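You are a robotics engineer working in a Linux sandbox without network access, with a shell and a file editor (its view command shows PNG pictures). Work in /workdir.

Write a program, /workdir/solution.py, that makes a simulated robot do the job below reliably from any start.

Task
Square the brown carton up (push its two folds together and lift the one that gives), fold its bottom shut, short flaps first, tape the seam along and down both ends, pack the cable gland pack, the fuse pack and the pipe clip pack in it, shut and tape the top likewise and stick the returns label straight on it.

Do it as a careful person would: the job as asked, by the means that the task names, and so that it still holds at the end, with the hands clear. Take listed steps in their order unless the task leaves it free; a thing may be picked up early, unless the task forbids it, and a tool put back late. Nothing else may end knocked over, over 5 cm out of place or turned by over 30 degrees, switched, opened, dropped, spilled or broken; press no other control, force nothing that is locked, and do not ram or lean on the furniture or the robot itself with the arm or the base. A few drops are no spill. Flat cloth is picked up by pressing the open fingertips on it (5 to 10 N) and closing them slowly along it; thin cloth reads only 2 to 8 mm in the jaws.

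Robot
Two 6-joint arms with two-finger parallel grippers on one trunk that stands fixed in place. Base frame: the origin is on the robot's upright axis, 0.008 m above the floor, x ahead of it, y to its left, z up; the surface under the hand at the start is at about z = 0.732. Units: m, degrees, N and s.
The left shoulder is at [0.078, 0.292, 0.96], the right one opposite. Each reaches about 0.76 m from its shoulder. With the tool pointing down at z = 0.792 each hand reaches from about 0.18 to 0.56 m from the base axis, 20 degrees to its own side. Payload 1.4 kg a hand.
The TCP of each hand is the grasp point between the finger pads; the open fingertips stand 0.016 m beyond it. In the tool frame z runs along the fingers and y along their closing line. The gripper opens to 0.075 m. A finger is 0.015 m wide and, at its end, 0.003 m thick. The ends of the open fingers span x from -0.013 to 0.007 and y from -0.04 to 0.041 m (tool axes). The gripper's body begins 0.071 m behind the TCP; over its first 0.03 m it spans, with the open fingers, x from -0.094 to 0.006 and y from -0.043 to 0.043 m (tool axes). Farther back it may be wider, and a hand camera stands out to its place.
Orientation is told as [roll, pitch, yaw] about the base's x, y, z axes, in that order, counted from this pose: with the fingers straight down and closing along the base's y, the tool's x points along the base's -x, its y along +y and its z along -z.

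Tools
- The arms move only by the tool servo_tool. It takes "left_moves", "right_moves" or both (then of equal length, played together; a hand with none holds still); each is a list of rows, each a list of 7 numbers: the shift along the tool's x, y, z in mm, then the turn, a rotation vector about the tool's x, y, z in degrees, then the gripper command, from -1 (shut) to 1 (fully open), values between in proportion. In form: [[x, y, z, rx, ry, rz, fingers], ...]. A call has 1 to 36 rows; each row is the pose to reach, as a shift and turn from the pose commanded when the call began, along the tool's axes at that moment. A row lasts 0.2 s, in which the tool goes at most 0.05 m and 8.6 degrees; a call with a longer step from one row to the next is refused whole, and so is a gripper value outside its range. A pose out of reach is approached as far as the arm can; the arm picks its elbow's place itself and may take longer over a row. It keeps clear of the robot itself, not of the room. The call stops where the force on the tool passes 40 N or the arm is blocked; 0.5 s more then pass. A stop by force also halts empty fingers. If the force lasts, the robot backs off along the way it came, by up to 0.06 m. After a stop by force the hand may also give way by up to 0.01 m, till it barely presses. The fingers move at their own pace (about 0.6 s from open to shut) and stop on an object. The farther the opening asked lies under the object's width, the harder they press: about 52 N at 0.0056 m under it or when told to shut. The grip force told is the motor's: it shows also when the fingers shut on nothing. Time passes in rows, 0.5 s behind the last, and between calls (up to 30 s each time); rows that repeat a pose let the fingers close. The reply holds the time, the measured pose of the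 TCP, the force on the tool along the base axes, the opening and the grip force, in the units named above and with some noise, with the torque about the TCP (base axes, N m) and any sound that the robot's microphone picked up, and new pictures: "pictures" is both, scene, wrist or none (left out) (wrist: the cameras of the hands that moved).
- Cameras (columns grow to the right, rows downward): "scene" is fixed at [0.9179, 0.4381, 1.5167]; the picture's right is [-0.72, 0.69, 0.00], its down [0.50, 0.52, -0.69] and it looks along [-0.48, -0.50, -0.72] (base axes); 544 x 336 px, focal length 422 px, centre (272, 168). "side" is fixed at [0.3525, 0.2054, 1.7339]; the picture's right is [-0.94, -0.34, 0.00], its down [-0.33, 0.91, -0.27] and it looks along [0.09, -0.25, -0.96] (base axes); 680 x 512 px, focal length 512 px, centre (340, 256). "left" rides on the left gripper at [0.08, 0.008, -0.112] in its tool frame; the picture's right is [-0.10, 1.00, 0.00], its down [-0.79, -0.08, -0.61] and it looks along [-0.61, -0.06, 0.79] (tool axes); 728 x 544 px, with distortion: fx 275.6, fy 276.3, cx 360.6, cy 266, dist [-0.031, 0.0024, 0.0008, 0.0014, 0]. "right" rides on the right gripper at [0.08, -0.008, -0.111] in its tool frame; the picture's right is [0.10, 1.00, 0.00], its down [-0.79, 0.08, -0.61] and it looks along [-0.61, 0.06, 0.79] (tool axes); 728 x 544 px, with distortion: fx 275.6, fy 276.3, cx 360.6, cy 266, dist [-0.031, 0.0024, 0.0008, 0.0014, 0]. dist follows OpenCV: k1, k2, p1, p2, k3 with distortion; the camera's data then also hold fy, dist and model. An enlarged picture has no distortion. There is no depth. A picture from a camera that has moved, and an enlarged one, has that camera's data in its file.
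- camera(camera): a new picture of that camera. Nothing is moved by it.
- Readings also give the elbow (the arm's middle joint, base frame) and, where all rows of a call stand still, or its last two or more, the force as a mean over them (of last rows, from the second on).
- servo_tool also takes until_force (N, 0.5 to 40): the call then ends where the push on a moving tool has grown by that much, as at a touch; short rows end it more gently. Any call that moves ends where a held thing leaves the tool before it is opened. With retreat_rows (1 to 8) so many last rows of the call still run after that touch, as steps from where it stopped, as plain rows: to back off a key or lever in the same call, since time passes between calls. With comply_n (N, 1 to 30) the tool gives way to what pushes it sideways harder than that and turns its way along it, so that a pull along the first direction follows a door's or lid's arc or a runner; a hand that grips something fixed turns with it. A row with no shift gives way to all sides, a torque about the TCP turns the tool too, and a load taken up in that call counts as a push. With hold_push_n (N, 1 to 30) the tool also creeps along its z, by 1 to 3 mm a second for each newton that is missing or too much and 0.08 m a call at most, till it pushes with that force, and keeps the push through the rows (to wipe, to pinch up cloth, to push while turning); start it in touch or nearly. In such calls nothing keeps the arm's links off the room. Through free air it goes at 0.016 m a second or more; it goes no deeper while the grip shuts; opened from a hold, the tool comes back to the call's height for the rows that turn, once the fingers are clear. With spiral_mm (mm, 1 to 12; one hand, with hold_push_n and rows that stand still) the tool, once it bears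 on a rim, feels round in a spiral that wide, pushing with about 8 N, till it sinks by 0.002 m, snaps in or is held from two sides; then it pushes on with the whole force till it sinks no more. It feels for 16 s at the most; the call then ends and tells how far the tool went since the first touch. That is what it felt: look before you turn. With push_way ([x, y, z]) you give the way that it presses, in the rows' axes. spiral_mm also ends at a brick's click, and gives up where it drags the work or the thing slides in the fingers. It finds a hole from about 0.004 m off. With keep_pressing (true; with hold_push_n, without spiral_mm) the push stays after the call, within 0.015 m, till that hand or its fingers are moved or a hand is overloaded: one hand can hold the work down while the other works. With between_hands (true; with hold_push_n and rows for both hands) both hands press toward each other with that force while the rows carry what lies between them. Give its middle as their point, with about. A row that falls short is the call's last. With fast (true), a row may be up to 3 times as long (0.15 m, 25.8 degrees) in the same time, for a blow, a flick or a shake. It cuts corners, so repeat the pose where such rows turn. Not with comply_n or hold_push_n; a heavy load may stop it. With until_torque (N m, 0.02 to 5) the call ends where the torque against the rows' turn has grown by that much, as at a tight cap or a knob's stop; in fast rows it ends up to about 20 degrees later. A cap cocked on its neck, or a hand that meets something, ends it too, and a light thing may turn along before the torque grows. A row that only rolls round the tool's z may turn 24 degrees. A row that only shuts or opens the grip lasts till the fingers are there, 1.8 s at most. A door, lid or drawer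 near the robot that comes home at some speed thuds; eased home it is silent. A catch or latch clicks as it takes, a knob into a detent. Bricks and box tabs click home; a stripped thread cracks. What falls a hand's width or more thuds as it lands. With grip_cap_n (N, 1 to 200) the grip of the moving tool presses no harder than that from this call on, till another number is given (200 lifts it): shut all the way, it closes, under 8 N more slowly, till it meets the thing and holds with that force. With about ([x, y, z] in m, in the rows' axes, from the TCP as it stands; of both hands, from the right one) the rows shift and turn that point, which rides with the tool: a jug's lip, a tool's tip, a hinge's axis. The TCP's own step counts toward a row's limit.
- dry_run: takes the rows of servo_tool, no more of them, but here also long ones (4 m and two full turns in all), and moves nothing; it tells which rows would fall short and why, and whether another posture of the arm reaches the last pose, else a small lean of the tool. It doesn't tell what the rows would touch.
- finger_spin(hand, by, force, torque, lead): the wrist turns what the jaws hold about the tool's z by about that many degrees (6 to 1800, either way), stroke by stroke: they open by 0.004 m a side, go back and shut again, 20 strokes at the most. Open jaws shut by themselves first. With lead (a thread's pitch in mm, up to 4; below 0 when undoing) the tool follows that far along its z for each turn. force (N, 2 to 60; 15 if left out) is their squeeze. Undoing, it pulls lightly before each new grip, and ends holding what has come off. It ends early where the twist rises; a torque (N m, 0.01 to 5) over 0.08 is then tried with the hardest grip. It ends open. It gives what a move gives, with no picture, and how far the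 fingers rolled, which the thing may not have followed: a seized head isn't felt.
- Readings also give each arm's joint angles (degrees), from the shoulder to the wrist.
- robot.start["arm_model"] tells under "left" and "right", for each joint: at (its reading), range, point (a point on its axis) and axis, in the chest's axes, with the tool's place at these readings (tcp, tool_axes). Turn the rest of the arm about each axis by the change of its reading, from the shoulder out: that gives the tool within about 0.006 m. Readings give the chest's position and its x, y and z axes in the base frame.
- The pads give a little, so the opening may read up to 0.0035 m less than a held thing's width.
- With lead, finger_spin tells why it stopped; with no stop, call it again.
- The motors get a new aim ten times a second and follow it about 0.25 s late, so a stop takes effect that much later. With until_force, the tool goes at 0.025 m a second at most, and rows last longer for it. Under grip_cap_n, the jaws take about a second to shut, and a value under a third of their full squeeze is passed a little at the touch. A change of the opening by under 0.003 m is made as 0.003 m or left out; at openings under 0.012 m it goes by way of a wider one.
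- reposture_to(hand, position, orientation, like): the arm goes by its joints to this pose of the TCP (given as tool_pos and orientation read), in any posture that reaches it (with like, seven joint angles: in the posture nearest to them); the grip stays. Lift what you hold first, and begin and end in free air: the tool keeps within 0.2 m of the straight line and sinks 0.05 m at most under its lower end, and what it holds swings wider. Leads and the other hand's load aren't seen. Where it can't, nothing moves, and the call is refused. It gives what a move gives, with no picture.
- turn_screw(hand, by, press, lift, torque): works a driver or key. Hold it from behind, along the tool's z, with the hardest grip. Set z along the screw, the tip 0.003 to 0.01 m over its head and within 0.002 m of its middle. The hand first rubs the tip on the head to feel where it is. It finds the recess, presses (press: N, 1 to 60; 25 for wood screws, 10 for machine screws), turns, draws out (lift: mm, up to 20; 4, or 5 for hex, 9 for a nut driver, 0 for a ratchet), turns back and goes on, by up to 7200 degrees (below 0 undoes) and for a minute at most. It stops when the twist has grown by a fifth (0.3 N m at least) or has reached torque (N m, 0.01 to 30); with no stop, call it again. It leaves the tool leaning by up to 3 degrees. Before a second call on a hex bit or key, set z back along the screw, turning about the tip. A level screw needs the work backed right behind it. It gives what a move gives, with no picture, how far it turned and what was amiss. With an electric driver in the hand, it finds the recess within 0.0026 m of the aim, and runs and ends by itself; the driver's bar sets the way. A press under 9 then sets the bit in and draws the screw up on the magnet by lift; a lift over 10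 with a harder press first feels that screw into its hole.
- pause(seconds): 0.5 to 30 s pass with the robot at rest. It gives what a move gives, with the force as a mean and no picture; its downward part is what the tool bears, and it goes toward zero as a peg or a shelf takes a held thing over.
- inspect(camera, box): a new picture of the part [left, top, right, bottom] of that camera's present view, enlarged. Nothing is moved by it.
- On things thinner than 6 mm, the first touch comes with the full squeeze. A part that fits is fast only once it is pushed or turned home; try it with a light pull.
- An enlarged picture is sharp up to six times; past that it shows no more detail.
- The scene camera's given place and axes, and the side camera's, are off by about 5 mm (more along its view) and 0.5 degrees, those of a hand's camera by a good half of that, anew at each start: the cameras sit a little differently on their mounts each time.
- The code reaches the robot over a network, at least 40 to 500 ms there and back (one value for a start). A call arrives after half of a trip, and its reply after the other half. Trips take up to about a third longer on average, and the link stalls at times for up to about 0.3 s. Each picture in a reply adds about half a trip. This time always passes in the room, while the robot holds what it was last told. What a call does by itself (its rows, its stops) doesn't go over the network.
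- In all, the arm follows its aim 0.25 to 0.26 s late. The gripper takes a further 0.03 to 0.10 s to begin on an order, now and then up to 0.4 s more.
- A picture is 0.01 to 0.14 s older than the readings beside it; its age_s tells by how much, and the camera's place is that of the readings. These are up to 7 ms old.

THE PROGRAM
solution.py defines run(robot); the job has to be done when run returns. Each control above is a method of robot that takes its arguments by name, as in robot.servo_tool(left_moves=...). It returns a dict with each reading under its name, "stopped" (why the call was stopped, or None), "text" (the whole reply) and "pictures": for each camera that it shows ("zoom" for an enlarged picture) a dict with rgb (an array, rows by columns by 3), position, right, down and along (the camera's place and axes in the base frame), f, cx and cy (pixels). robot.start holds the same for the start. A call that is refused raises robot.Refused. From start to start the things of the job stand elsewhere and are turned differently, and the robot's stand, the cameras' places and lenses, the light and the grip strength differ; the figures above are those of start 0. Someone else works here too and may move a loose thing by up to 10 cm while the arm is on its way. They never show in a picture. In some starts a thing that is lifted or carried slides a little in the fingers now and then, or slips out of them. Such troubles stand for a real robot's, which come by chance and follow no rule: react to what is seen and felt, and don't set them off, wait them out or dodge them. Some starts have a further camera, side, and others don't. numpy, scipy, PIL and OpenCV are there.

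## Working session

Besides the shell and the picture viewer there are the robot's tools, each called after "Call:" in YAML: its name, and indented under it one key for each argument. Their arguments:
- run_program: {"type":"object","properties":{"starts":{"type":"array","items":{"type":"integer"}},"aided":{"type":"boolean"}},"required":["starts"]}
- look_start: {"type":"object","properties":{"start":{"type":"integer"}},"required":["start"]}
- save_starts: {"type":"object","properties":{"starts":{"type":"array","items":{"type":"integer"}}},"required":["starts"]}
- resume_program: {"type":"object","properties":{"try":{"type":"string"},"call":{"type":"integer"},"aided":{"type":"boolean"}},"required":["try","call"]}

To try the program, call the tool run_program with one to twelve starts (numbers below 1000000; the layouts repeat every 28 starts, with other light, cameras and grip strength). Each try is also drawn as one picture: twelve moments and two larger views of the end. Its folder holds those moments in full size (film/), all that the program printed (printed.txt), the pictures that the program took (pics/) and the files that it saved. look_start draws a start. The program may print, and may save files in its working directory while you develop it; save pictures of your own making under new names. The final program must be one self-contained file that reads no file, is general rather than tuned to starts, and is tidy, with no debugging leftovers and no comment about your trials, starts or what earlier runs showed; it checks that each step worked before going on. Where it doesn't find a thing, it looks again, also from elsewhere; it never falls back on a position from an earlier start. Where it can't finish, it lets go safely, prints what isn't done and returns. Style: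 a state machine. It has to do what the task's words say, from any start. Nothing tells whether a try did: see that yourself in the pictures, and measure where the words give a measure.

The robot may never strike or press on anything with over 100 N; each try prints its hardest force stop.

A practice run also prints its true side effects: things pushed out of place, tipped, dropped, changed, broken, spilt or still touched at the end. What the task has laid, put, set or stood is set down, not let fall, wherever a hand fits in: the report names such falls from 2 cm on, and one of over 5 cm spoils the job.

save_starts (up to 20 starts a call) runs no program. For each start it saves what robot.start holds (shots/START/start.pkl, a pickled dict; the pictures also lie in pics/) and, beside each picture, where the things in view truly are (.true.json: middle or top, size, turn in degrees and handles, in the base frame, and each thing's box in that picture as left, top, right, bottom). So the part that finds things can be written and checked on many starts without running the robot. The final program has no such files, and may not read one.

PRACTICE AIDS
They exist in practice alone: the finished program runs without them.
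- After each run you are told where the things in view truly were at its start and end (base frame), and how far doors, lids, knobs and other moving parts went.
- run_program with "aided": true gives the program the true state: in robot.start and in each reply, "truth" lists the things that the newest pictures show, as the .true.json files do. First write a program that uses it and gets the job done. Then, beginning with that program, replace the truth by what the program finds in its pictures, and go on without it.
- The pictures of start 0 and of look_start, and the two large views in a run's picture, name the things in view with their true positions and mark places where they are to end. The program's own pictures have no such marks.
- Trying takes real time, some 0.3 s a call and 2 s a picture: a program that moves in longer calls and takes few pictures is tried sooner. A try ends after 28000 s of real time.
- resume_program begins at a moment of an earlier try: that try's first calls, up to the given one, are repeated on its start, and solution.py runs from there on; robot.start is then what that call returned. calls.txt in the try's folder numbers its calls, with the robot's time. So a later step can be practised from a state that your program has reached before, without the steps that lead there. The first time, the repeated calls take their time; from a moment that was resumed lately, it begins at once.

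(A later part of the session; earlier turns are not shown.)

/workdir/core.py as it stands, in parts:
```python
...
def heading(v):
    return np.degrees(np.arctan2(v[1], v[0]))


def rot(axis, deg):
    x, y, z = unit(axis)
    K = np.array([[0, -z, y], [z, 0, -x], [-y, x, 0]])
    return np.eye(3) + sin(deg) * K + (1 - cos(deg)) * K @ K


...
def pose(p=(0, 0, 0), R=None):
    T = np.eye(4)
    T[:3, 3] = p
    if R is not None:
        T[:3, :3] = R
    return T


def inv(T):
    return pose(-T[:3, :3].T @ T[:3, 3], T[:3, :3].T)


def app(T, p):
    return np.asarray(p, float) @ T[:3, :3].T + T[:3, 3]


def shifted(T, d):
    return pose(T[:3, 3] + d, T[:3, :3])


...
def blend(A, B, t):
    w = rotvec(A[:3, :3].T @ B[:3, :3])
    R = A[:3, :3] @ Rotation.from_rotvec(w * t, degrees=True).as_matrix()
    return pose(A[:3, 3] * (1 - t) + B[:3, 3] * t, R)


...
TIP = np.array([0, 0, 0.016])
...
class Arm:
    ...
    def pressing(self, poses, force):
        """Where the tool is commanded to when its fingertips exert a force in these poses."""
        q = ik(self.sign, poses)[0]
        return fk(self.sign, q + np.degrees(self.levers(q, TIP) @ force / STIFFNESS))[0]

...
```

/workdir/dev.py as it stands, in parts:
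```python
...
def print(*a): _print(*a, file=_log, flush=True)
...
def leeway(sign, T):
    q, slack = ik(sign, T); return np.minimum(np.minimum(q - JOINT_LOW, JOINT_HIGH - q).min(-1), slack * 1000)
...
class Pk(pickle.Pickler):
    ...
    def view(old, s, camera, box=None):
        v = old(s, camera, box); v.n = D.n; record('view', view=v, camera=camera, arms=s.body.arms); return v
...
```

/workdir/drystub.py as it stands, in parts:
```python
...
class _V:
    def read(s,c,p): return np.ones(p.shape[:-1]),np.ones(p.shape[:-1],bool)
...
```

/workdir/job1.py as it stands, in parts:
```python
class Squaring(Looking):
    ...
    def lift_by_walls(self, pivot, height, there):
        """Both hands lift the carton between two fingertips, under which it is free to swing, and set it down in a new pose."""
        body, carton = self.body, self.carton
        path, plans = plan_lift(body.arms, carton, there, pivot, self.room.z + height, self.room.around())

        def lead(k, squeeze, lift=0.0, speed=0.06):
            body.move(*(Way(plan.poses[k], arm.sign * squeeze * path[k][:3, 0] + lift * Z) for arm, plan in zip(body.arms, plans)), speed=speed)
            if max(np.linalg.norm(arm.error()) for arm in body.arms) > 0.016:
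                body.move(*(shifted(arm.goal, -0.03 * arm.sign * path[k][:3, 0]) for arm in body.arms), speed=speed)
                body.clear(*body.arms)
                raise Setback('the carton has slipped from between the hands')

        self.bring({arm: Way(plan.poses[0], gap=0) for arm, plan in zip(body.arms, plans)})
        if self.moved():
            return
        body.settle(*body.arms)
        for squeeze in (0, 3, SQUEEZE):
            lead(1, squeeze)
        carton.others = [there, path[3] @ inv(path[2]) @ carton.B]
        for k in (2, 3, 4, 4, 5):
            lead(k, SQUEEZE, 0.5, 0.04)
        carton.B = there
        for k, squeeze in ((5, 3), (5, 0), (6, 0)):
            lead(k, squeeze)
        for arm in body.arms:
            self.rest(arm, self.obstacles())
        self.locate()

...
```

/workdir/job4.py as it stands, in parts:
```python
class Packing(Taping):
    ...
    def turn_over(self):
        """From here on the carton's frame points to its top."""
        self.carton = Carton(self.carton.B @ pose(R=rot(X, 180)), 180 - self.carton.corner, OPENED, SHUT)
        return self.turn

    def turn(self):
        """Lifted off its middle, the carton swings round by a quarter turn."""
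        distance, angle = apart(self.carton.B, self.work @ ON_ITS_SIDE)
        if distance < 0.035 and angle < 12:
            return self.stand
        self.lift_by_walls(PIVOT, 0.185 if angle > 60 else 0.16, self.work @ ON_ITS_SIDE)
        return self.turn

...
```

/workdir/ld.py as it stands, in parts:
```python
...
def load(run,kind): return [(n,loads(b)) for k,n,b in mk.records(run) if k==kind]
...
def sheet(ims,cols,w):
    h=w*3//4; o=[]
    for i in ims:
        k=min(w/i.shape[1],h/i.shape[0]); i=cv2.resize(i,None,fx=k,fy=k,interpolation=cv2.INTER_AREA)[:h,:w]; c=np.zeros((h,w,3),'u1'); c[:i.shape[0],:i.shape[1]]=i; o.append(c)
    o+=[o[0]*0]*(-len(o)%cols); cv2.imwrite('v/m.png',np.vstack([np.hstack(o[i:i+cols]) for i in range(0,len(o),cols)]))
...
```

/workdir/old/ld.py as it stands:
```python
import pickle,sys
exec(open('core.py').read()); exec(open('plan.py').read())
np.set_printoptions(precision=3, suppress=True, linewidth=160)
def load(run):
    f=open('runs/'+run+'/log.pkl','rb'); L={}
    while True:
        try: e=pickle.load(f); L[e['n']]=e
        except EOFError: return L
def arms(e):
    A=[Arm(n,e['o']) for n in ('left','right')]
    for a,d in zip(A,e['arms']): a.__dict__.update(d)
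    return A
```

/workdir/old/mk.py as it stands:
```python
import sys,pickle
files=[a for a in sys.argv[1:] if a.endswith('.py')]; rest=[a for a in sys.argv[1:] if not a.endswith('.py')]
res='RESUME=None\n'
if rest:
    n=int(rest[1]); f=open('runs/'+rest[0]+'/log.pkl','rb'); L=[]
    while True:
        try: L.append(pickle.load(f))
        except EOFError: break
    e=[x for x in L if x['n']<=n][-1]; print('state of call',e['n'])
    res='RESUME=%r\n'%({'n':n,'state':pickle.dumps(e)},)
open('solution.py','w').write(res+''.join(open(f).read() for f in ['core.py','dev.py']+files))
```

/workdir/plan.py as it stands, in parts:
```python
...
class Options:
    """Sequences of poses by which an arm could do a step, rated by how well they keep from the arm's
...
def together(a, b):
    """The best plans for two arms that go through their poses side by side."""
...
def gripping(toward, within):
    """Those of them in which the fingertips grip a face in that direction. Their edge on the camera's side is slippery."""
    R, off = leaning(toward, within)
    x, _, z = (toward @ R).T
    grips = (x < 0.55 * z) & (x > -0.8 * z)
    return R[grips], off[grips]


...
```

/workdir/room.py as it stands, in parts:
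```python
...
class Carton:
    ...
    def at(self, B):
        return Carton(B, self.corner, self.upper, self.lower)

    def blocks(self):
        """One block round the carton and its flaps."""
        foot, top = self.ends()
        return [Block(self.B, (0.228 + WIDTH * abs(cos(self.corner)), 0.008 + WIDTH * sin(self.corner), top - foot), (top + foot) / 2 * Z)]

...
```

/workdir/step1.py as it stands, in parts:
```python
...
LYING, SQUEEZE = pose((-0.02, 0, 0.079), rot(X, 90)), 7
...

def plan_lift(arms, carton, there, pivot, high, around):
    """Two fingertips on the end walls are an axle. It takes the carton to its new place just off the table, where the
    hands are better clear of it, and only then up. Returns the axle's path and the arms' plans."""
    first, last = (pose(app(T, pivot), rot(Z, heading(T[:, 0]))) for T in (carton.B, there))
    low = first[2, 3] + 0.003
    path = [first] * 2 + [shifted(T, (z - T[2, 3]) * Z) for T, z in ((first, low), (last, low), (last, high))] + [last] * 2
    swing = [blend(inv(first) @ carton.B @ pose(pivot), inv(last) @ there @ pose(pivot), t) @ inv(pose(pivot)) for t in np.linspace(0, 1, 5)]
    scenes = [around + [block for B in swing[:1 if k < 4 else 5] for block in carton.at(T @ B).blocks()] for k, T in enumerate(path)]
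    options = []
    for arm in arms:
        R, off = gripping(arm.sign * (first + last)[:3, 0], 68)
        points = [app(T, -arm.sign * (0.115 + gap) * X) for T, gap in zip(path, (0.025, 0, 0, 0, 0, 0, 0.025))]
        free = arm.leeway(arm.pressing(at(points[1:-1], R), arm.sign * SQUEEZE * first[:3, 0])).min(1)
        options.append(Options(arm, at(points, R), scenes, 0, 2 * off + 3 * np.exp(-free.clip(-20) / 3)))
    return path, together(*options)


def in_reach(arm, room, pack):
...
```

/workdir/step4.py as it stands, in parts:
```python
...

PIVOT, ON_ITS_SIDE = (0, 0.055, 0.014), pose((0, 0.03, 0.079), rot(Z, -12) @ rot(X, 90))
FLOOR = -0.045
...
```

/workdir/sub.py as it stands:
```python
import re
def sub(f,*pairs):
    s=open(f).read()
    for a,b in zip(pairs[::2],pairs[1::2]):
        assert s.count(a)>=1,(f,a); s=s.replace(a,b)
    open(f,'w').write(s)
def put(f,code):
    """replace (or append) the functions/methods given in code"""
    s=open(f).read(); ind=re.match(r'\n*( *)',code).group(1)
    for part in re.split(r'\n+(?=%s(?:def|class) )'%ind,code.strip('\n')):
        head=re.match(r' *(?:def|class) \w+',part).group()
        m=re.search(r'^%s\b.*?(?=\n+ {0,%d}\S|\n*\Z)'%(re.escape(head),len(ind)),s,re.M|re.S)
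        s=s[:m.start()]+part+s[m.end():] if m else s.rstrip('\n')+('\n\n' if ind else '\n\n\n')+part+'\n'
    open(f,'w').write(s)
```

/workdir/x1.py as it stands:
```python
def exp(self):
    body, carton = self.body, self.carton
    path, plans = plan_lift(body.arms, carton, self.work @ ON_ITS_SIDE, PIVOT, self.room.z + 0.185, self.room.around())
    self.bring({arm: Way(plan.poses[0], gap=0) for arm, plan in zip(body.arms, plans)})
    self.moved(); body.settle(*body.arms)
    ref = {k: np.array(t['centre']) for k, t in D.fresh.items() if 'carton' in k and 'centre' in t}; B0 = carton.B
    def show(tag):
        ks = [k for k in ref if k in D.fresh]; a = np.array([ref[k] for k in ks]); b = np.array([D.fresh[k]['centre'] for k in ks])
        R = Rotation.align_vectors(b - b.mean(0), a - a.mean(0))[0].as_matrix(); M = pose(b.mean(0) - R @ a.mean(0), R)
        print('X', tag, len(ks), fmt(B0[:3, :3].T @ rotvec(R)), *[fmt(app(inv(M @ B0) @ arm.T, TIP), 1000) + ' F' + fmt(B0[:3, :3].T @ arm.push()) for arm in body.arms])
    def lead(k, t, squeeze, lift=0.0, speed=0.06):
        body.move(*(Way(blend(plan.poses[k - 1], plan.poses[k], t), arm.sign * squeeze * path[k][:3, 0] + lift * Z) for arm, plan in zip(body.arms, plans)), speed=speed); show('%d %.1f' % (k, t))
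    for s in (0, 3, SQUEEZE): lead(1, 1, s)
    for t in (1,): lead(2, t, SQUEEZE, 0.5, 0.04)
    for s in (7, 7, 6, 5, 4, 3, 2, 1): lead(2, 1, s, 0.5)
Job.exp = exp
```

```bash
cd /workdir && W=150 ./rg 116_73 590 640 "travel" c | sed 's/wall.*@/@/' | cut -c1-150 | head -24; cat see.py | sed -n 1,140p
```

```text
 590 settle r 524,-206,846 e -1,-1,-2 F -0,-0,0 g 0 # @440,-72,864 y-38 t90 
 591 settle r 525,-206,847 e -0,-1,-1 F 0,-1,1 g 0 # @440,-72,864 y-38 t90 
 592 lead l 326,-47,846 e -1,-2,-2 F 0,-1,-1 g 0 | r 504,-191,846 e -1,-2,-2 F 0,1,1 g 0 # @440,-71,864 y-38 t90 
 593 lead l 326,-47,846 e 0,-2,-2 F 2,-2,1 g 0 | r 502,-190,847 e -3,-0,-1 F -2,2,1 g 0 # @440,-71,864 y-38 t90 
 594 lead l 326,-48,847 e -0,-3,-1 F 5,-4,1 g 0 | r 501,-189,847 e -4,0,-1 F -5,5,1 g 0 # @441,-70,864 y-39 t90 
 595 lead l 327,-50,854 e 1,-4,3 F 3,-2,3 g 0 | r 503,-189,849 e -3,1,-2 F -6,4,1 g 0 # @443,-70,866 y-39 t91 
 596 lead l 400,16,856 e 2,-5,5 F -1,-1,4 g 0 | r 521,-172,850 e 0,2,-1 F -4,5,1 g 0 # @501,-44,867 y-58 t91 
 597 lead l 407,7,943 e 8,-14,23 F -5,4,5 g 0 | r 505,-152,927 e -16,22,7 F -2,-0,2 g 0 # @482,-64,816 y-69 t180 
 598 lead l 382,45,918 e -1,-2,-3 F -8,9,8 g 0 | r 536,-197,923 e -0,3,2 F 0,-1,-0 g 0 # @483,-64,816 y-69 t180 
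!SETBACK 598 the carton has slipped from between the hands [turn:2233, lift_by_walls:1977, lead:1967]
 599 come_away l 382,45,918 e -1,-2,-3 F -9,10,9 g 0 | r 536,-197,923 e -0,3,2 F 0,-1,-0 g 0 # @483,-64,816 y-69 t
 601 retrace l 382,45,918 e -1,-2,-3 F -9,10,9 g 0 # @483,-64,816 y-69 t180 
= 602 turn 22s @483,-64,816 y-69 t180
~ 608 carton 0.0 4 share 0.43 449,-77,862 y-38.4 c90 0,0,0,0 # @483,-64,816 y-69 t180
~ 608 carton 0.7474541751527495 4 share 0.75 490,-69,815 y-69.6 c90 0,0,0,0 # @483,-64,816 y-69 t180
~ 608 carton 0.0 4 share 0.44 504,-49,862 y-57.7 c90 0,0,0,0 # @483,-64,816 y-69 t180
= 608 turn 30s @483,-64,816 y-69 t180
= 608 stand 30s @483,-64,816 y-69 t180
~ 614 carton 0.755859375 4 share 0.76 490,-69,815 y-69.8 c90 0,0,0,0 # @483,-64,816 y-69 t180
 615 lift_by_flap l 402,-107,881 e -3,3,-13 F 1,-0,-1 g 20 # @483,-64,816 y-69 t180 
 616 grip l 405,-108,897 e -0,2,3 F 1,-0,-3 g 3 # @482,-66,817 y-69 t179 
 617 lift_by_flap l 519,-39,899 e 1,-3,-2 F 0,-0,1 g 3 # @464,-86,806 y-45 t87 
 618 settle l 516,-36,892 e -2,-1,-9 F -0,1,4 g 3 # @456,-85,799 y-45 t86 
 619 settle l 517,-35,900 e -1,0,-1 F 0,0,3 g 3 # @458,-84,807 y-45 t86 


# ---------------------------------------------------------------- pictures

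SHELF = np.array([(x, y, 0.835, 0.035) for x in np.linspace(-0.05, 0.12, 5) for y in np.linspace(-0.4, 0.4, 21)])
TABLE_COLOUR, CARD_COLOUR = np.array([63.0, 60, 55]), np.array([185.0, 150, 108])


def grid(low, high, step, z):
    x, y = np.meshgrid(*(np.arange(a, b + step / 2, step) for a, b in zip(low[:2], high[:2])))
    return np.stack([x, y, np.full(x.shape, z)], -1)


def ramp(value, low, high):
    return np.clip((value - low) / (high - low), 0, 1)


def sample(image, px, outside=0):
    px = np.asarray(px, np.float32)
    return cv2.remap(image, px[..., 0], px[..., 1], cv2.INTER_LINEAR, borderValue=outside)


class View:
    """A picture without distortion and colour cast, the pose of its camera, and which parts are hidden."""

    def __init__(self, picture, gains=(1, 1, 1), tint=0):
        self.f = np.array([picture['f'], picture.get('fy', picture['f'])])
        self.centre = np.array([picture['cx'], picture['cy']]) - 0.5
        self.T = pose(picture['position'], aim(picture['along'], x=picture['right']))
        rgb = np.asarray(picture['rgb'], np.float32)
        if picture.get('dist') is not None:
            K = np.eye(3)
            K[:2] = np.column_stack([np.diag(self.f), self.centre])
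            rgb = cv2.undistort(rgb + 1, K, np.array(picture['dist'], float)) - 1
        self.hidden = cv2.dilate(np.uint8(rgb.max(-1) < 0), np.ones((5, 5)))
        self.gains, self.tint = np.float32(gains), tint
        self.rgb = cv2.GaussianBlur(rgb.clip(0), (0, 0), 0.7) * self.gains
        self.colours = {}

    def balance(self, card=None):
        """Evens out brightness and colour cast, by the table or better by a patch of the carton. Returns
        the gains that do it and how brown the table looks then."""
        table = self.rgb[self.mask([cuboid((0.5, 1.0, 0), (0.55, 0, 0.74))]) > self.hidden]
        patch = self.rgb[self.mask([] if card is None else [card]) > self.hidden]
        if len(table) > 500:
            table = table[table.sum(1).argsort()[len(table) // 6:len(table) // 2]].mean(0)
            gains = CARD_COLOUR / np.median(patch, 0) if len(patch) > 100 else np.sqrt(TABLE_COLOUR / table)
            gains = np.float32(gains * TABLE_COLOUR.sum() / (gains @ table))
            self.gains, self.tint = self.gains * gains, max(0, (gains * table) @ [1, 0, -1])
            self.rgb, self.colours = self.rgb * gains, {}
        return self.gains, self.tint

    def hide(self, balls):
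        p = app(inv(self.T), balls[:, :3])
        sizes = self.f[0] * balls[:, 3] * np.linalg.norm(p, axis=1) ** 0.5 / p[:, 2].clip(0.01) ** 1.5
        for px, size, depth, radius in zip(self.project(balls[:, :3]), sizes, p[:, 2], balls[:, 3]):
            if depth > 1.5 * radius:
                cv2.circle(self.hidden, (int(px[0]), int(px[1])), int(size) + 1, 1, -1)

    def colour(self, name):
        """How much each pixel is of a colour, from 0 to 1. The white label of a pack counts with its colour."""
        if name not in self.colours:
            r, g, b = np.moveaxis(np.log(self.rgb + 6), -1, 0)
            warm, dull = r - g, g - b
            strong = ramp(np.ptp(self.rgb, axis=-1), 12, 24)
            red = ramp(warm, 0.35, 0.6) * ramp(warm - dull, 0.1, 0.3)
            yellow = ramp(dull - 2 * warm.clip(0), 0.12, 0.3) * ramp(dull, 0.25, 0.4) * ramp(warm, -0.2, -0.1)
            like = {'red': lambda: strong * red,
                    'yellow': lambda: strong * yellow,
                    'green': lambda: strong * ramp(-warm, 0.15, 0.35) * ramp(dull, 0, 0.12),
                    'blue': lambda: strong * ramp(b - r, 0.3, 0.55) * ramp(-dull, 0.05, 0.15),
                    'brown': lambda: (ramp(self.rgb[..., 0] - self.rgb[..., 2] - self.tint, 6, 20) * (1 - red) * (1 - yellow)
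                                      * ramp(r - b, 0.26, 0.4) * ramp(warm, 0.02, 0.1)),
                    'orange': lambda: strong * ramp(r - b, 0.2, 1.4),
                    'white': lambda: ramp(self.rgb.min(-1), 120, 180) * (1 - ramp(np.abs(r - b), 0.15, 0.3)),
                    'light': lambda: g / 6}[name]().astype(np.float32)
            if name in ('red', 'yellow', 'green'):
                patches = cv2.morphologyEx(np.uint8(like > 0.5), cv2.MORPH_CLOSE, np.ones((5, 5)))
                filled = np.zeros_like(like)
                for patch in cv2.findContours(patches, cv2.RETR_EXTERNAL, cv2.CHAIN_APPROX_SIMPLE)[0]:
                    cv2.fillConvexPoly(filled, cv2.convexHull(patch), 1)
                like = np.maximum(like, filled * ramp(self.rgb.min(-1), 70, 100))
            self.colours[name] = like
        return self.colours[name]

    def read(self, colour, points):
        """How much of a colour shows at rows of points, and which of them are in sight."""
        px = self.project(points)
        seen = sample(self.hidden, px, 1) == 0
        return sample(self.colour(colour), px) * seen, seen

    def project(self, points):
        p = app(inv(self.T), points)
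        return (p[..., :2] / np.maximum(p[..., 2:], 0.002) * self.f + self.centre).clip(-20000, 20000)

    def rays(self, px):
        """The directions, in the camera's axes, in which it sees pixels."""
        xy = (px - self.centre) / self.f
        return np.concatenate([xy, np.ones_like(xy[..., :1])], -1)

    def mask(self, pieces):
        """Where convex pieces lie in the picture."""
        mask = np.zeros(self.hidden.shape, np.uint8)
        for piece in pieces:
            cv2.fillConvexPoly(mask, cv2.convexHull(self.project(piece).round().astype(np.int32)), 1)
        return mask

    def outline(self, pieces, step):
        """Points on the outline of convex pieces, their outward normals in the picture, and the corners
        they lie between."""
        corners = np.concatenate(pieces)
        px = self.project(corners)
        ahead = app(inv(self.T), corners)[:, 2] > 0.02
        first, found, hulls = 0, [], []
        for piece in pieces:
            hull = first + cv2.convexHull(px[first:first + len(piece)].astype(np.float32), returnPoints=False)[:, 0]
            first += len(piece)
            hulls.append(px[hull])
            for i, j in zip(hull, np.roll(hull, -1)):
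                count = round(np.linalg.norm(corners[i] - corners[j]) / step - 0.2) * int(ahead[i] and ahead[j])
                found += [(i, j, (k + 0.5) / count) for k in range(count)]
        i, j, t = np.reshape(found, (-1, 3)).T
        i, j, t = i.astype(int), j.astype(int), t[:, None]

        def outward(a, b):
            return (b - a)[:, ::-1] * [1, -1] / (np.linalg.norm(b - a, axis=1, keepdims=True) + 1e-9)

        points, normals = corners[i] * (1 - t) + corners[j] * t, outward(px[i], px[j])
        beside = self.project(points) + np.multiply.outer([0.4, 3], normals)
        free = np.ones(len(points), bool)
        for hull in hulls:
            sides = outward(hull, np.roll(hull, -1, 0))
            free &= ((beside @ sides.T - dot(hull, sides)).max(-1) > 0).all(0)
        return points[free], normals[free], np.column_stack([i, j])[free]

    def edges(self, pieces, colour, reach):
        """Looks across the outline for where the thing's colour ends. Returns the rays to these places,
        the corners they belong between, and how many places could be looked at."""
        points, normals, ends = self.outline(pieces, 0.006)
        if not len(points):
```

```bash
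cd /workdir && W=150 ./rg 115_73 594 597 "travel" c | sed 's/wall.*@/@/' | cut -c1-150; cat > t3.py <<'E'
exec(open('ld.py').read())
for n,e in load('115_start73','move'):
    if n in (594,595,603): print(n,{k[12:]:t['centre'] for k,t in e['truth'].items() if 'carton' in k and 'centre' in t and 'flap' not in k})
E
python3 t3.py
```

```text
 594 lead l 398,41,874 e 3,0,-2 F 4,-4,2 g 0 | r 571,-104,874 e -3,0,-2 F -6,4,-0 g 0 # @441,-72,865 y-38 t90 
 595 lead l 399,39,923 e 3,-1,3 F 4,-3,2 g 0 | r 572,-104,916 e -2,0,-5 F -6,4,0 g 0 # @449,-61,886 y-38 t64 
 596 lead l 398,39,923 e 3,-1,2 F 4,-3,2 g 0 | r 572,-104,916 e -2,0,-5 F -5,5,1 g 0 # @449,-61,886 y-38 t64 
 597 lead l 398,39,923 e 3,-1,2 F 4,-3,2 g 0 | r 572,-104,916 e -2,0,-5 F -5,5,1 g 0 # @449,-61,886 y-38 t64 
594 {'': [0.394, -0.133, 0.865], ' left wall': [0.353, -0.003, 0.864], ' back wall': [0.488, -0.011, 0.865], ' right wall': [0.53, -0.14, 0.866]}
595 {'': [0.406, -0.115, 0.852], ' left wall': [0.361, 0.009, 0.887], ' back wall': [0.492, -0.006, 0.92], ' right wall': [0.537, -0.13, 0.885]}
603 {'': [0.41, -0.113, 0.848], ' left wall': [0.362, 0.009, 0.886], ' back wall': [0.492, -0.007, 0.923], ' right wall': [0.539, -0.128, 0.886]}
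```

```bash
cd /workdir && python3 - <<'E'
from sub import *
sub('x1.py',"    body, carton = self.body, self.carton","    self.turn_over(); body, carton = self.body, self.carton",
"    for t in (1,): lead(2, t, SQUEEZE, 0.5, 0.04)\n    for s in (7, 7, 6, 5, 4, 3, 2, 1): lead(2, 1, s, 0.5)\n","    for k, t in [(2, 1), (3, 0.5), (3, 1)] + [(4, t) for t in np.arange(1, 8) / 7]: lead(k, t, SQUEEZE, 0.5, 0.04)\n")
E
python3 mk.py 110_start73 turn as=exp x1.py
```

```text
resume 110_start73 582
```

Call:
resume_program:
  try: "110_start73"
  call: 582
  aided: true

```text
start 73: the program ran to its end; ended at 742 s after 22 calls; force stops 0; side effects: none; picture: runs/117_start73/film.png
truly, at the start (base frame, m): brown carton middle [0.468, 0.028, 0.739], turned -73.0 degrees; cable gland pack middle [0.383, 0.209, 0.758], turned 0.0 degrees; brown carton inside top [0.425, 0.015, 0.816], turned -73.0 degrees; fuse pack middle [0.486, 0.23, 0.748], turned -74.0 degrees; pipe clip pack middle [0.488, 0.44, 0.757], turned -58.0 degrees; returns label middle [0.614, 0.271, 0.813], turned -113.0 degrees; brown carton left bottom flap middle [0.376, 0.037, 0.746], turned to 0.0 degrees (shut 90.0, open 0.0); brown carton front bottom flap middle [0.383, 0.002, 0.739], turned to 0.0 degrees (shut 90.0, open 0.0); brown carton back bottom flap middle [0.427, -0.141, 0.749], turned to 0.0 degrees (shut 90.0, open 0.0); brown carton left wall middle [0.457, 0.062, 0.746], turned to 2.0 degrees (shut 90.0, open 0.0); brown carton back wall middle [0.512, -0.115, 0.749], turned to 178.0 degrees (shut 90.0, open 0.0); brown carton left top flap middle [0.538, 0.087, 0.746], turned to 0.0 degrees (shut 90.0, open 0.0); brown carton front top flap middle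 [0.552, 0.055, 0.739], turned to 0.0 degrees (shut 90.0, open 0.0); brown carton back top flap middle [0.597, -0.089, 0.749], turned to 0.0 degrees (shut 90.0, open 0.0); label feeder middle [0.638, 0.262, 0.775], turned -113.0 degrees
truly, at the end (base frame, m): brown carton middle [0.501, -0.043, 0.893], turned -71.0 degrees; cable gland pack middle [0.383, 0.209, 0.758], turned 0.0 degrees; brown carton inside top [0.543, -0.029, 0.816], turned -71.0 degrees; fuse pack middle [0.486, 0.23, 0.748], turned -74.0 degrees; pipe clip pack middle [0.488, 0.44, 0.757], turned -58.0 degrees; returns label middle [0.614, 0.271, 0.813], turned -113.0 degrees; brown carton front top flap middle [0.417, -0.072, 0.892], turned to 1.5 degrees (shut 90.0, open 0.0); brown carton right top flap middle [0.457, -0.177, 0.816], turned to 0.0 degrees (shut 90.0, open 0.0); brown carton right wall middle [0.538, -0.149, 0.816], turned to 89.9 degrees (shut 90.0, open 0.0); brown carton left top flap middle [0.384, 0.034, 0.816], turned to 0.5 degrees (shut 90.0, open 0.0); brown carton right bottom flap middle [0.569, -0.098, 0.816], turned to 90.0 degrees (shut 90.0, open 0.0); brown carton left wall middle [0.465, 0.062, 0.816], turned to 89.9 degrees (shut 90.0, open 0.0); brown carton front bottom flap middle [0.549, -0.027, 0.855], turned to 90.2 degrees (shut 90.0, open 0.0); brown carton left bottom flap middle [0.521, 0.041, 0.816], turned to 89.9 degrees (shut 90.0, open 0.0); brown carton back bottom flap middle [0.549, -0.027, 0.778], turned to 90.3 degrees (shut 90.0, open 0.0); brown carton back top flap middle [0.417, -0.073, 0.74], turned to 1.1 degrees (shut 90.0, open 0.0)
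truly, parts that move: brown carton left bottom flap turns from 90 (shut) to 0 (open) degrees: 0 at the start, 0 to 90 on the way, 89.9 at the end; brown carton front bottom flap turns from 90 (shut) to 0 (open) degrees: 0 at the start, 0 to 90.3 on the way, 90.2 at the end; brown carton back bottom flap turns from 90 (shut) to 0 (open) degrees: 0 at the start, 0 to 90.3 on the way, 90.3 at the end; brown carton left wall turns from 90 (shut) to 0 (open) degrees: 2 at the start, 2 to 89.9 on the way, 89.9 at the end; brown carton back wall turns from 90 (shut) to 0 (open) degrees: 178 at the start, 90.1 to 178 on the way, 90.1 at the end; brown carton left top flap turns from 90 (shut) to 0 (open) degrees: 0 at the start, 0 to 0.5 on the way, 0.5 at the end; brown carton front top flap turns from 90 (shut) to 0 (open) degrees: 0 at the start, 0 to 1.7 on the way, 1.5 at the end; brown carton back top flap turns from 90 (shut) to 0 (open) degrees: 0 at the start, 0 to 1.1 on the way, 1.1 at the end
```

```bash
cd /workdir && d=$(ls -d runs/* | tail -1); echo $d; grep -E "^X|^!" $d/log.txt
```

```text
runs/117_start73
X 1 1.0 11 0,0,0 -113,55,15 F1,0,-0 116,54,16 F-0,-0,-1
X 1 1.0 11 0,0,0 -112,54,14 F4,0,0 114,54,16 F-3,-0,-1
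X 1 1.0 11 0,0,1 -111,56,15 F5,-0,-1 113,54,15 F-7,-0,-1
X 2 1.0 11 -1,-1,1 -110,60,11 F3,-1,-2 113,54,16 F-7,1,-1
X 3 0.5 11 -4,-0,5 -111,56,12 F-3,-2,-6 113,53,15 F-7,-1,-1
X 3 1.0 11 -3,-1,19 -112,52,12 F-0,1,-4 111,51,15 F-7,-2,-1
X 4 0.1 11 -6,-1,20 -112,56,11 F-2,1,-6 111,51,14 F-6,-2,-1
X 4 0.3 11 -10,-2,20 -112,56,11 F-2,1,-6 111,51,14 F-6,-2,-1
X 4 0.4 11 -15,-3,20 -112,56,10 F-1,1,-4 111,51,13 F-7,-2,-1
X 4 0.6 11 -20,-5,19 -112,57,9 F-2,1,-5 111,52,12 F-6,-2,-1
X 4 0.7 11 -27,-6,19 -112,57,9 F-2,1,-5 111,52,11 F-7,-2,-1
X 4 0.9 11 -36,-7,19 -112,60,6 F-2,1,-5 111,53,9 F-7,-2,-1
X 4 1.0 10 -88,-25,26 -86,133,72 F-8,-1,-6 92,113,32 F0,1,-2
```

```bash
cd /workdir && python3 - <<'E'
from sub import *
sub('x1.py',"PIVOT, self.room.z + 0.185","(0, 0.043, 0.014), self.room.z + 0.177","    for k, t in [","    self.eyes.view('left'); self.eyes.view('right')\n    for k, t in [","np.arange(1, 8) / 7]","(0.4, 0.6, 0.7, 0.8, 0.9, 1, 1, 1)]")
E
python3 mk.py 110_start73 turn as=exp x1.py
```

```text
resume 110_start73 582
```

Call:
resume_program:
  try: "110_start73"
  call: 582
  aided: true

```text
start 73: the program ran to its end; ended at 743 s after 25 calls; force stops 0; side effects: pk carton right is still touched; pk carton left is still touched; picture: runs/118_start73/film.png
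truly, at the start (base frame, m): brown carton middle [0.468, 0.028, 0.739], turned -73.0 degrees; cable gland pack middle [0.383, 0.209, 0.758], turned 0.0 degrees; brown carton inside top [0.425, 0.015, 0.816], turned -73.0 degrees; fuse pack middle [0.486, 0.23, 0.748], turned -74.0 degrees; pipe clip pack middle [0.488, 0.44, 0.757], turned -58.0 degrees; returns label middle [0.614, 0.271, 0.813], turned -113.0 degrees; brown carton left bottom flap middle [0.376, 0.037, 0.746], turned to 0.0 degrees (shut 90.0, open 0.0); brown carton front bottom flap middle [0.383, 0.002, 0.739], turned to 0.0 degrees (shut 90.0, open 0.0); brown carton back bottom flap middle [0.427, -0.141, 0.749], turned to 0.0 degrees (shut 90.0, open 0.0); brown carton left wall middle [0.457, 0.062, 0.746], turned to 2.0 degrees (shut 90.0, open 0.0); brown carton back wall middle [0.512, -0.115, 0.749], turned to 178.0 degrees (shut 90.0, open 0.0); brown carton left top flap middle [0.538, 0.087, 0.746], turned to 0.0 degrees (shut 90.0, open 0.0); brown carton front top flap middle [0.552, 0.055, 0.739], turned to 0.0 degrees (shut 90.0, open 0.0); brown carton back top flap middle [0.597, -0.089, 0.749], turned to 0.0 degrees (shut 90.0, open 0.0); label feeder middle [0.638, 0.262, 0.775], turned -113.0 degrees
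truly, at the end (base frame, m): brown carton middle [0.475, -0.058, 0.914], turned -58.0 degrees; cable gland pack middle [0.383, 0.209, 0.758], turned 0.0 degrees; fuse pack middle [0.486, 0.23, 0.748], turned -74.0 degrees; pipe clip pack middle [0.488, 0.44, 0.757], turned -58.0 degrees; returns label middle [0.614, 0.271, 0.813], turned -113.0 degrees; brown carton right wall middle [0.494, -0.177, 0.853], turned to 89.9 degrees (shut 90.0, open 0.0); brown carton left wall middle [0.375, 0.012, 0.855], turned to 89.9 degrees (shut 90.0, open 0.0); brown carton right top flap middle [0.438, -0.213, 0.905], turned to 0.0 degrees (shut 90.0, open 0.0); brown carton left top flap middle [0.319, -0.024, 0.908], turned to 0.5 degrees (shut 90.0, open 0.0); brown carton right bottom flap middle [0.505, -0.125, 0.824], turned to 90.0 degrees (shut 90.0, open 0.0); brown carton left bottom flap middle [0.426, -0.001, 0.826], turned to 89.9 degrees (shut 90.0, open 0.0); brown carton front top flap middle [0.416, -0.096, 0.969], turned to 1.3 degrees (shut 90.0, open 0.0); brown carton front bottom flap middle [0.488, -0.049, 0.853], turned to 90.2 degrees (shut 90.0, open 0.0); brown carton back bottom flap middle [0.448, -0.074, 0.792], turned to 90.3 degrees (shut 90.0, open 0.0); brown carton back wall middle [0.394, -0.108, 0.794], turned to 90.1 degrees (shut 90.0, open 0.0); brown carton back top flap middle [0.335, -0.145, 0.849], turned to 0.8 degrees (shut 90.0, open 0.0)
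truly, parts that move: brown carton left bottom flap turns from 90 (shut) to 0 (open) degrees: 0 at the start, 0 to 90 on the way, 89.9 at the end; brown carton front bottom flap turns from 90 (shut) to 0 (open) degrees: 0 at the start, 0 to 90.3 on the way, 90.2 at the end; brown carton back bottom flap turns from 90 (shut) to 0 (open) degrees: 0 at the start, 0 to 90.3 on the way, 90.3 at the end; brown carton left wall turns from 90 (shut) to 0 (open) degrees: 2 at the start, 2 to 89.9 on the way, 89.9 at the end; brown carton back wall turns from 90 (shut) to 0 (open) degrees: 178 at the start, 90.1 to 178 on the way, 90.1 at the end; brown carton left top flap turns from 90 (shut) to 0 (open) degrees: 0 at the start, 0 to 0.5 on the way, 0.5 at the end; brown carton front top flap turns from 90 (shut) to 0 (open) degrees: 0 at the start, 0 to 1.7 on the way, 1.3 at the end; brown carton back top flap turns from 90 (shut) to 0 (open) degrees: 0 at the start, 0 to 0.8 on the way, 0.8 at the end
```

```bash
cd /workdir && d=$(ls -d runs/* | tail -1); echo $d; grep -E "^X|^!" $d/log.txt; cat > t3.py <<'E'
exec(open('ld.py').read())
V=[e['view'] for n,e in load('118_start73','view')][-2:]
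sheet([v.rgb.clip(0,255).astype('u1')[...,::-1] for v in V],2,560)
E
python3 t3.py
```

```text
runs/118_start73
X 1 1.0 11 -0,0,0 -113,43,17 F-1,0,-0 116,43,16 F-0,-0,0
X 1 1.0 11 0,0,0 -112,43,18 F1,-0,-2 114,43,16 F-3,0,0
X 1 1.0 11 -1,0,1 -111,46,18 F4,-0,-2 113,43,16 F-7,-0,0
X 2 1.0 11 -1,-0,1 -111,48,11 F2,-1,-3 113,43,16 F-7,1,-1
X 3 0.5 11 -3,-1,6 -111,43,12 F2,-0,-3 113,42,15 F-7,-0,-1
X 3 1.0 11 -3,-1,19 -113,42,13 F-0,1,-4 111,40,16 F-7,-2,-0
X 4 0.4 11 -13,-4,20 -112,45,11 F-2,1,-5 111,40,13 F-6,-2,-1
X 4 0.6 11 -21,-5,20 -112,46,9 F-2,1,-4 111,41,12 F-6,-2,-1
X 4 0.7 11 -26,-6,20 -112,46,9 F-2,1,-4 111,41,11 F-6,-2,-1
X 4 0.8 11 -32,-6,20 -112,48,8 F-3,1,-5 111,41,11 F-6,-2,-1
X 4 0.9 11 -43,-9,19 -112,49,7 F-3,1,-5 111,43,9 F-6,-2,-1
X 4 1.0 11 -147,-24,7 -113,67,21 F-2,1,-5 111,60,15 F-6,-2,-1
X 4 1.0 11 -133,-22,9 -112,66,18 F-2,1,-5 111,60,15 F-6,-2,-1
X 4 1.0 11 -121,-21,11 -112,66,18 F-2,1,-5 111,60,15 F-6,-2,-1
```

View /workdir/v/m.png

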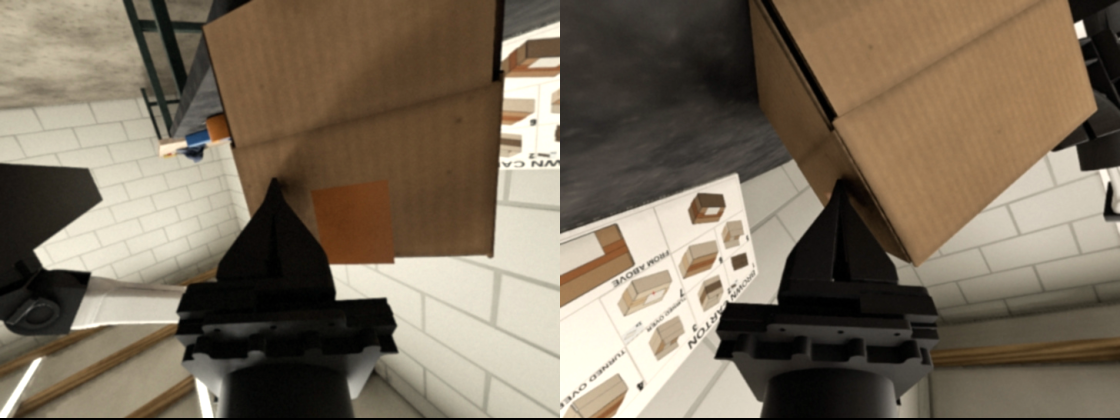

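```bash
cd /workdir && cat > e.py <<'E'
from sub import *
put('step1.py','''
def plan_lift(arms, carton, there, pivot, high, around):
    """Two fingertips on the end walls are an axle. It turns the carton just off the table, then goes up, and comes down
    forward so that a hanging edge does not dig in. Returns the axle's path and the arms' plans."""
    first, last = (pose(app(T, pivot), rot(Z, heading(T[:, 0]))) for T in (carton.B, there))
    low, before = first[2, 3] + 0.003, last @ pose(-0.5 * (high - last[2, 3]) * Y)
    path = [first] * 2 + [shifted(T, (z - T[2, 3]) * Z) for T, z in ((first, low), (before, low), (before, high))] + [last] * 2
    swing = [blend(inv(first) @ carton.B @ pose(pivot), inv(last) @ there @ pose(pivot), t) @ inv(pose(pivot)) for t in np.linspace(0, 1, 5)]
    scenes = [around + [block for B in swing[:1 if k < 4 else 5] for block in carton.at(T @ B).blocks()] for k, T in enumerate(path)]
    options = []
    for arm, contact in zip(arms, (TIP, TIP + 0.008 * X)):
        R, off = gripping(arm.sign * (first + last)[:3, 0], 68)
        poses = at([app(T, -arm.sign * (0.115 + gap) * X) for T, gap in zip(path, (0.025, 0, 0, 0, 0, 0, 0.025))], R, contact)
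        free = arm.leeway(arm.pressing(poses[:, 1:-1], arm.sign * SQUEEZE * first[:3, 0])).min(1)
        options.append(Options(arm, poses, scenes, 0, 2 * off + 3 * np.exp(-free.clip(-20) / 3)))
    return path, together(*options)
''')
sub('job1.py',"(2, 3, 4, 4, 5)","(2, 3, 4, 5)")
sub('step4.py',"(0, 0.055, 0.014)","(0, 0.04, 0.007)")
sub('job4.py',"0.185 if angle > 60 else 0.16","0.187 if angle > 60 else 0.135")
E
python3 e.py
./da all; python3 mk.py
```

```text
0 ;1 ;2 ;3 ;4 ;5 ;6 ;7 ;8 st0:6.3 ;9 ;10 ;11 ;12 ;13 ;14 ;15 ;16 ;17 st0:3.0 ;18 ;19 ;20 ;21 ;22 ;23 ;24 ;25 ;26 ;27 slide1 asidep2;31 ;55 asidef2 slide1;57 ;66 ;69 st0:3.6 asidep2;71 st0:4.5 ;90 st0:5.0 st1:3.4;290 ;294 ;304 st0:3.2 ;
```

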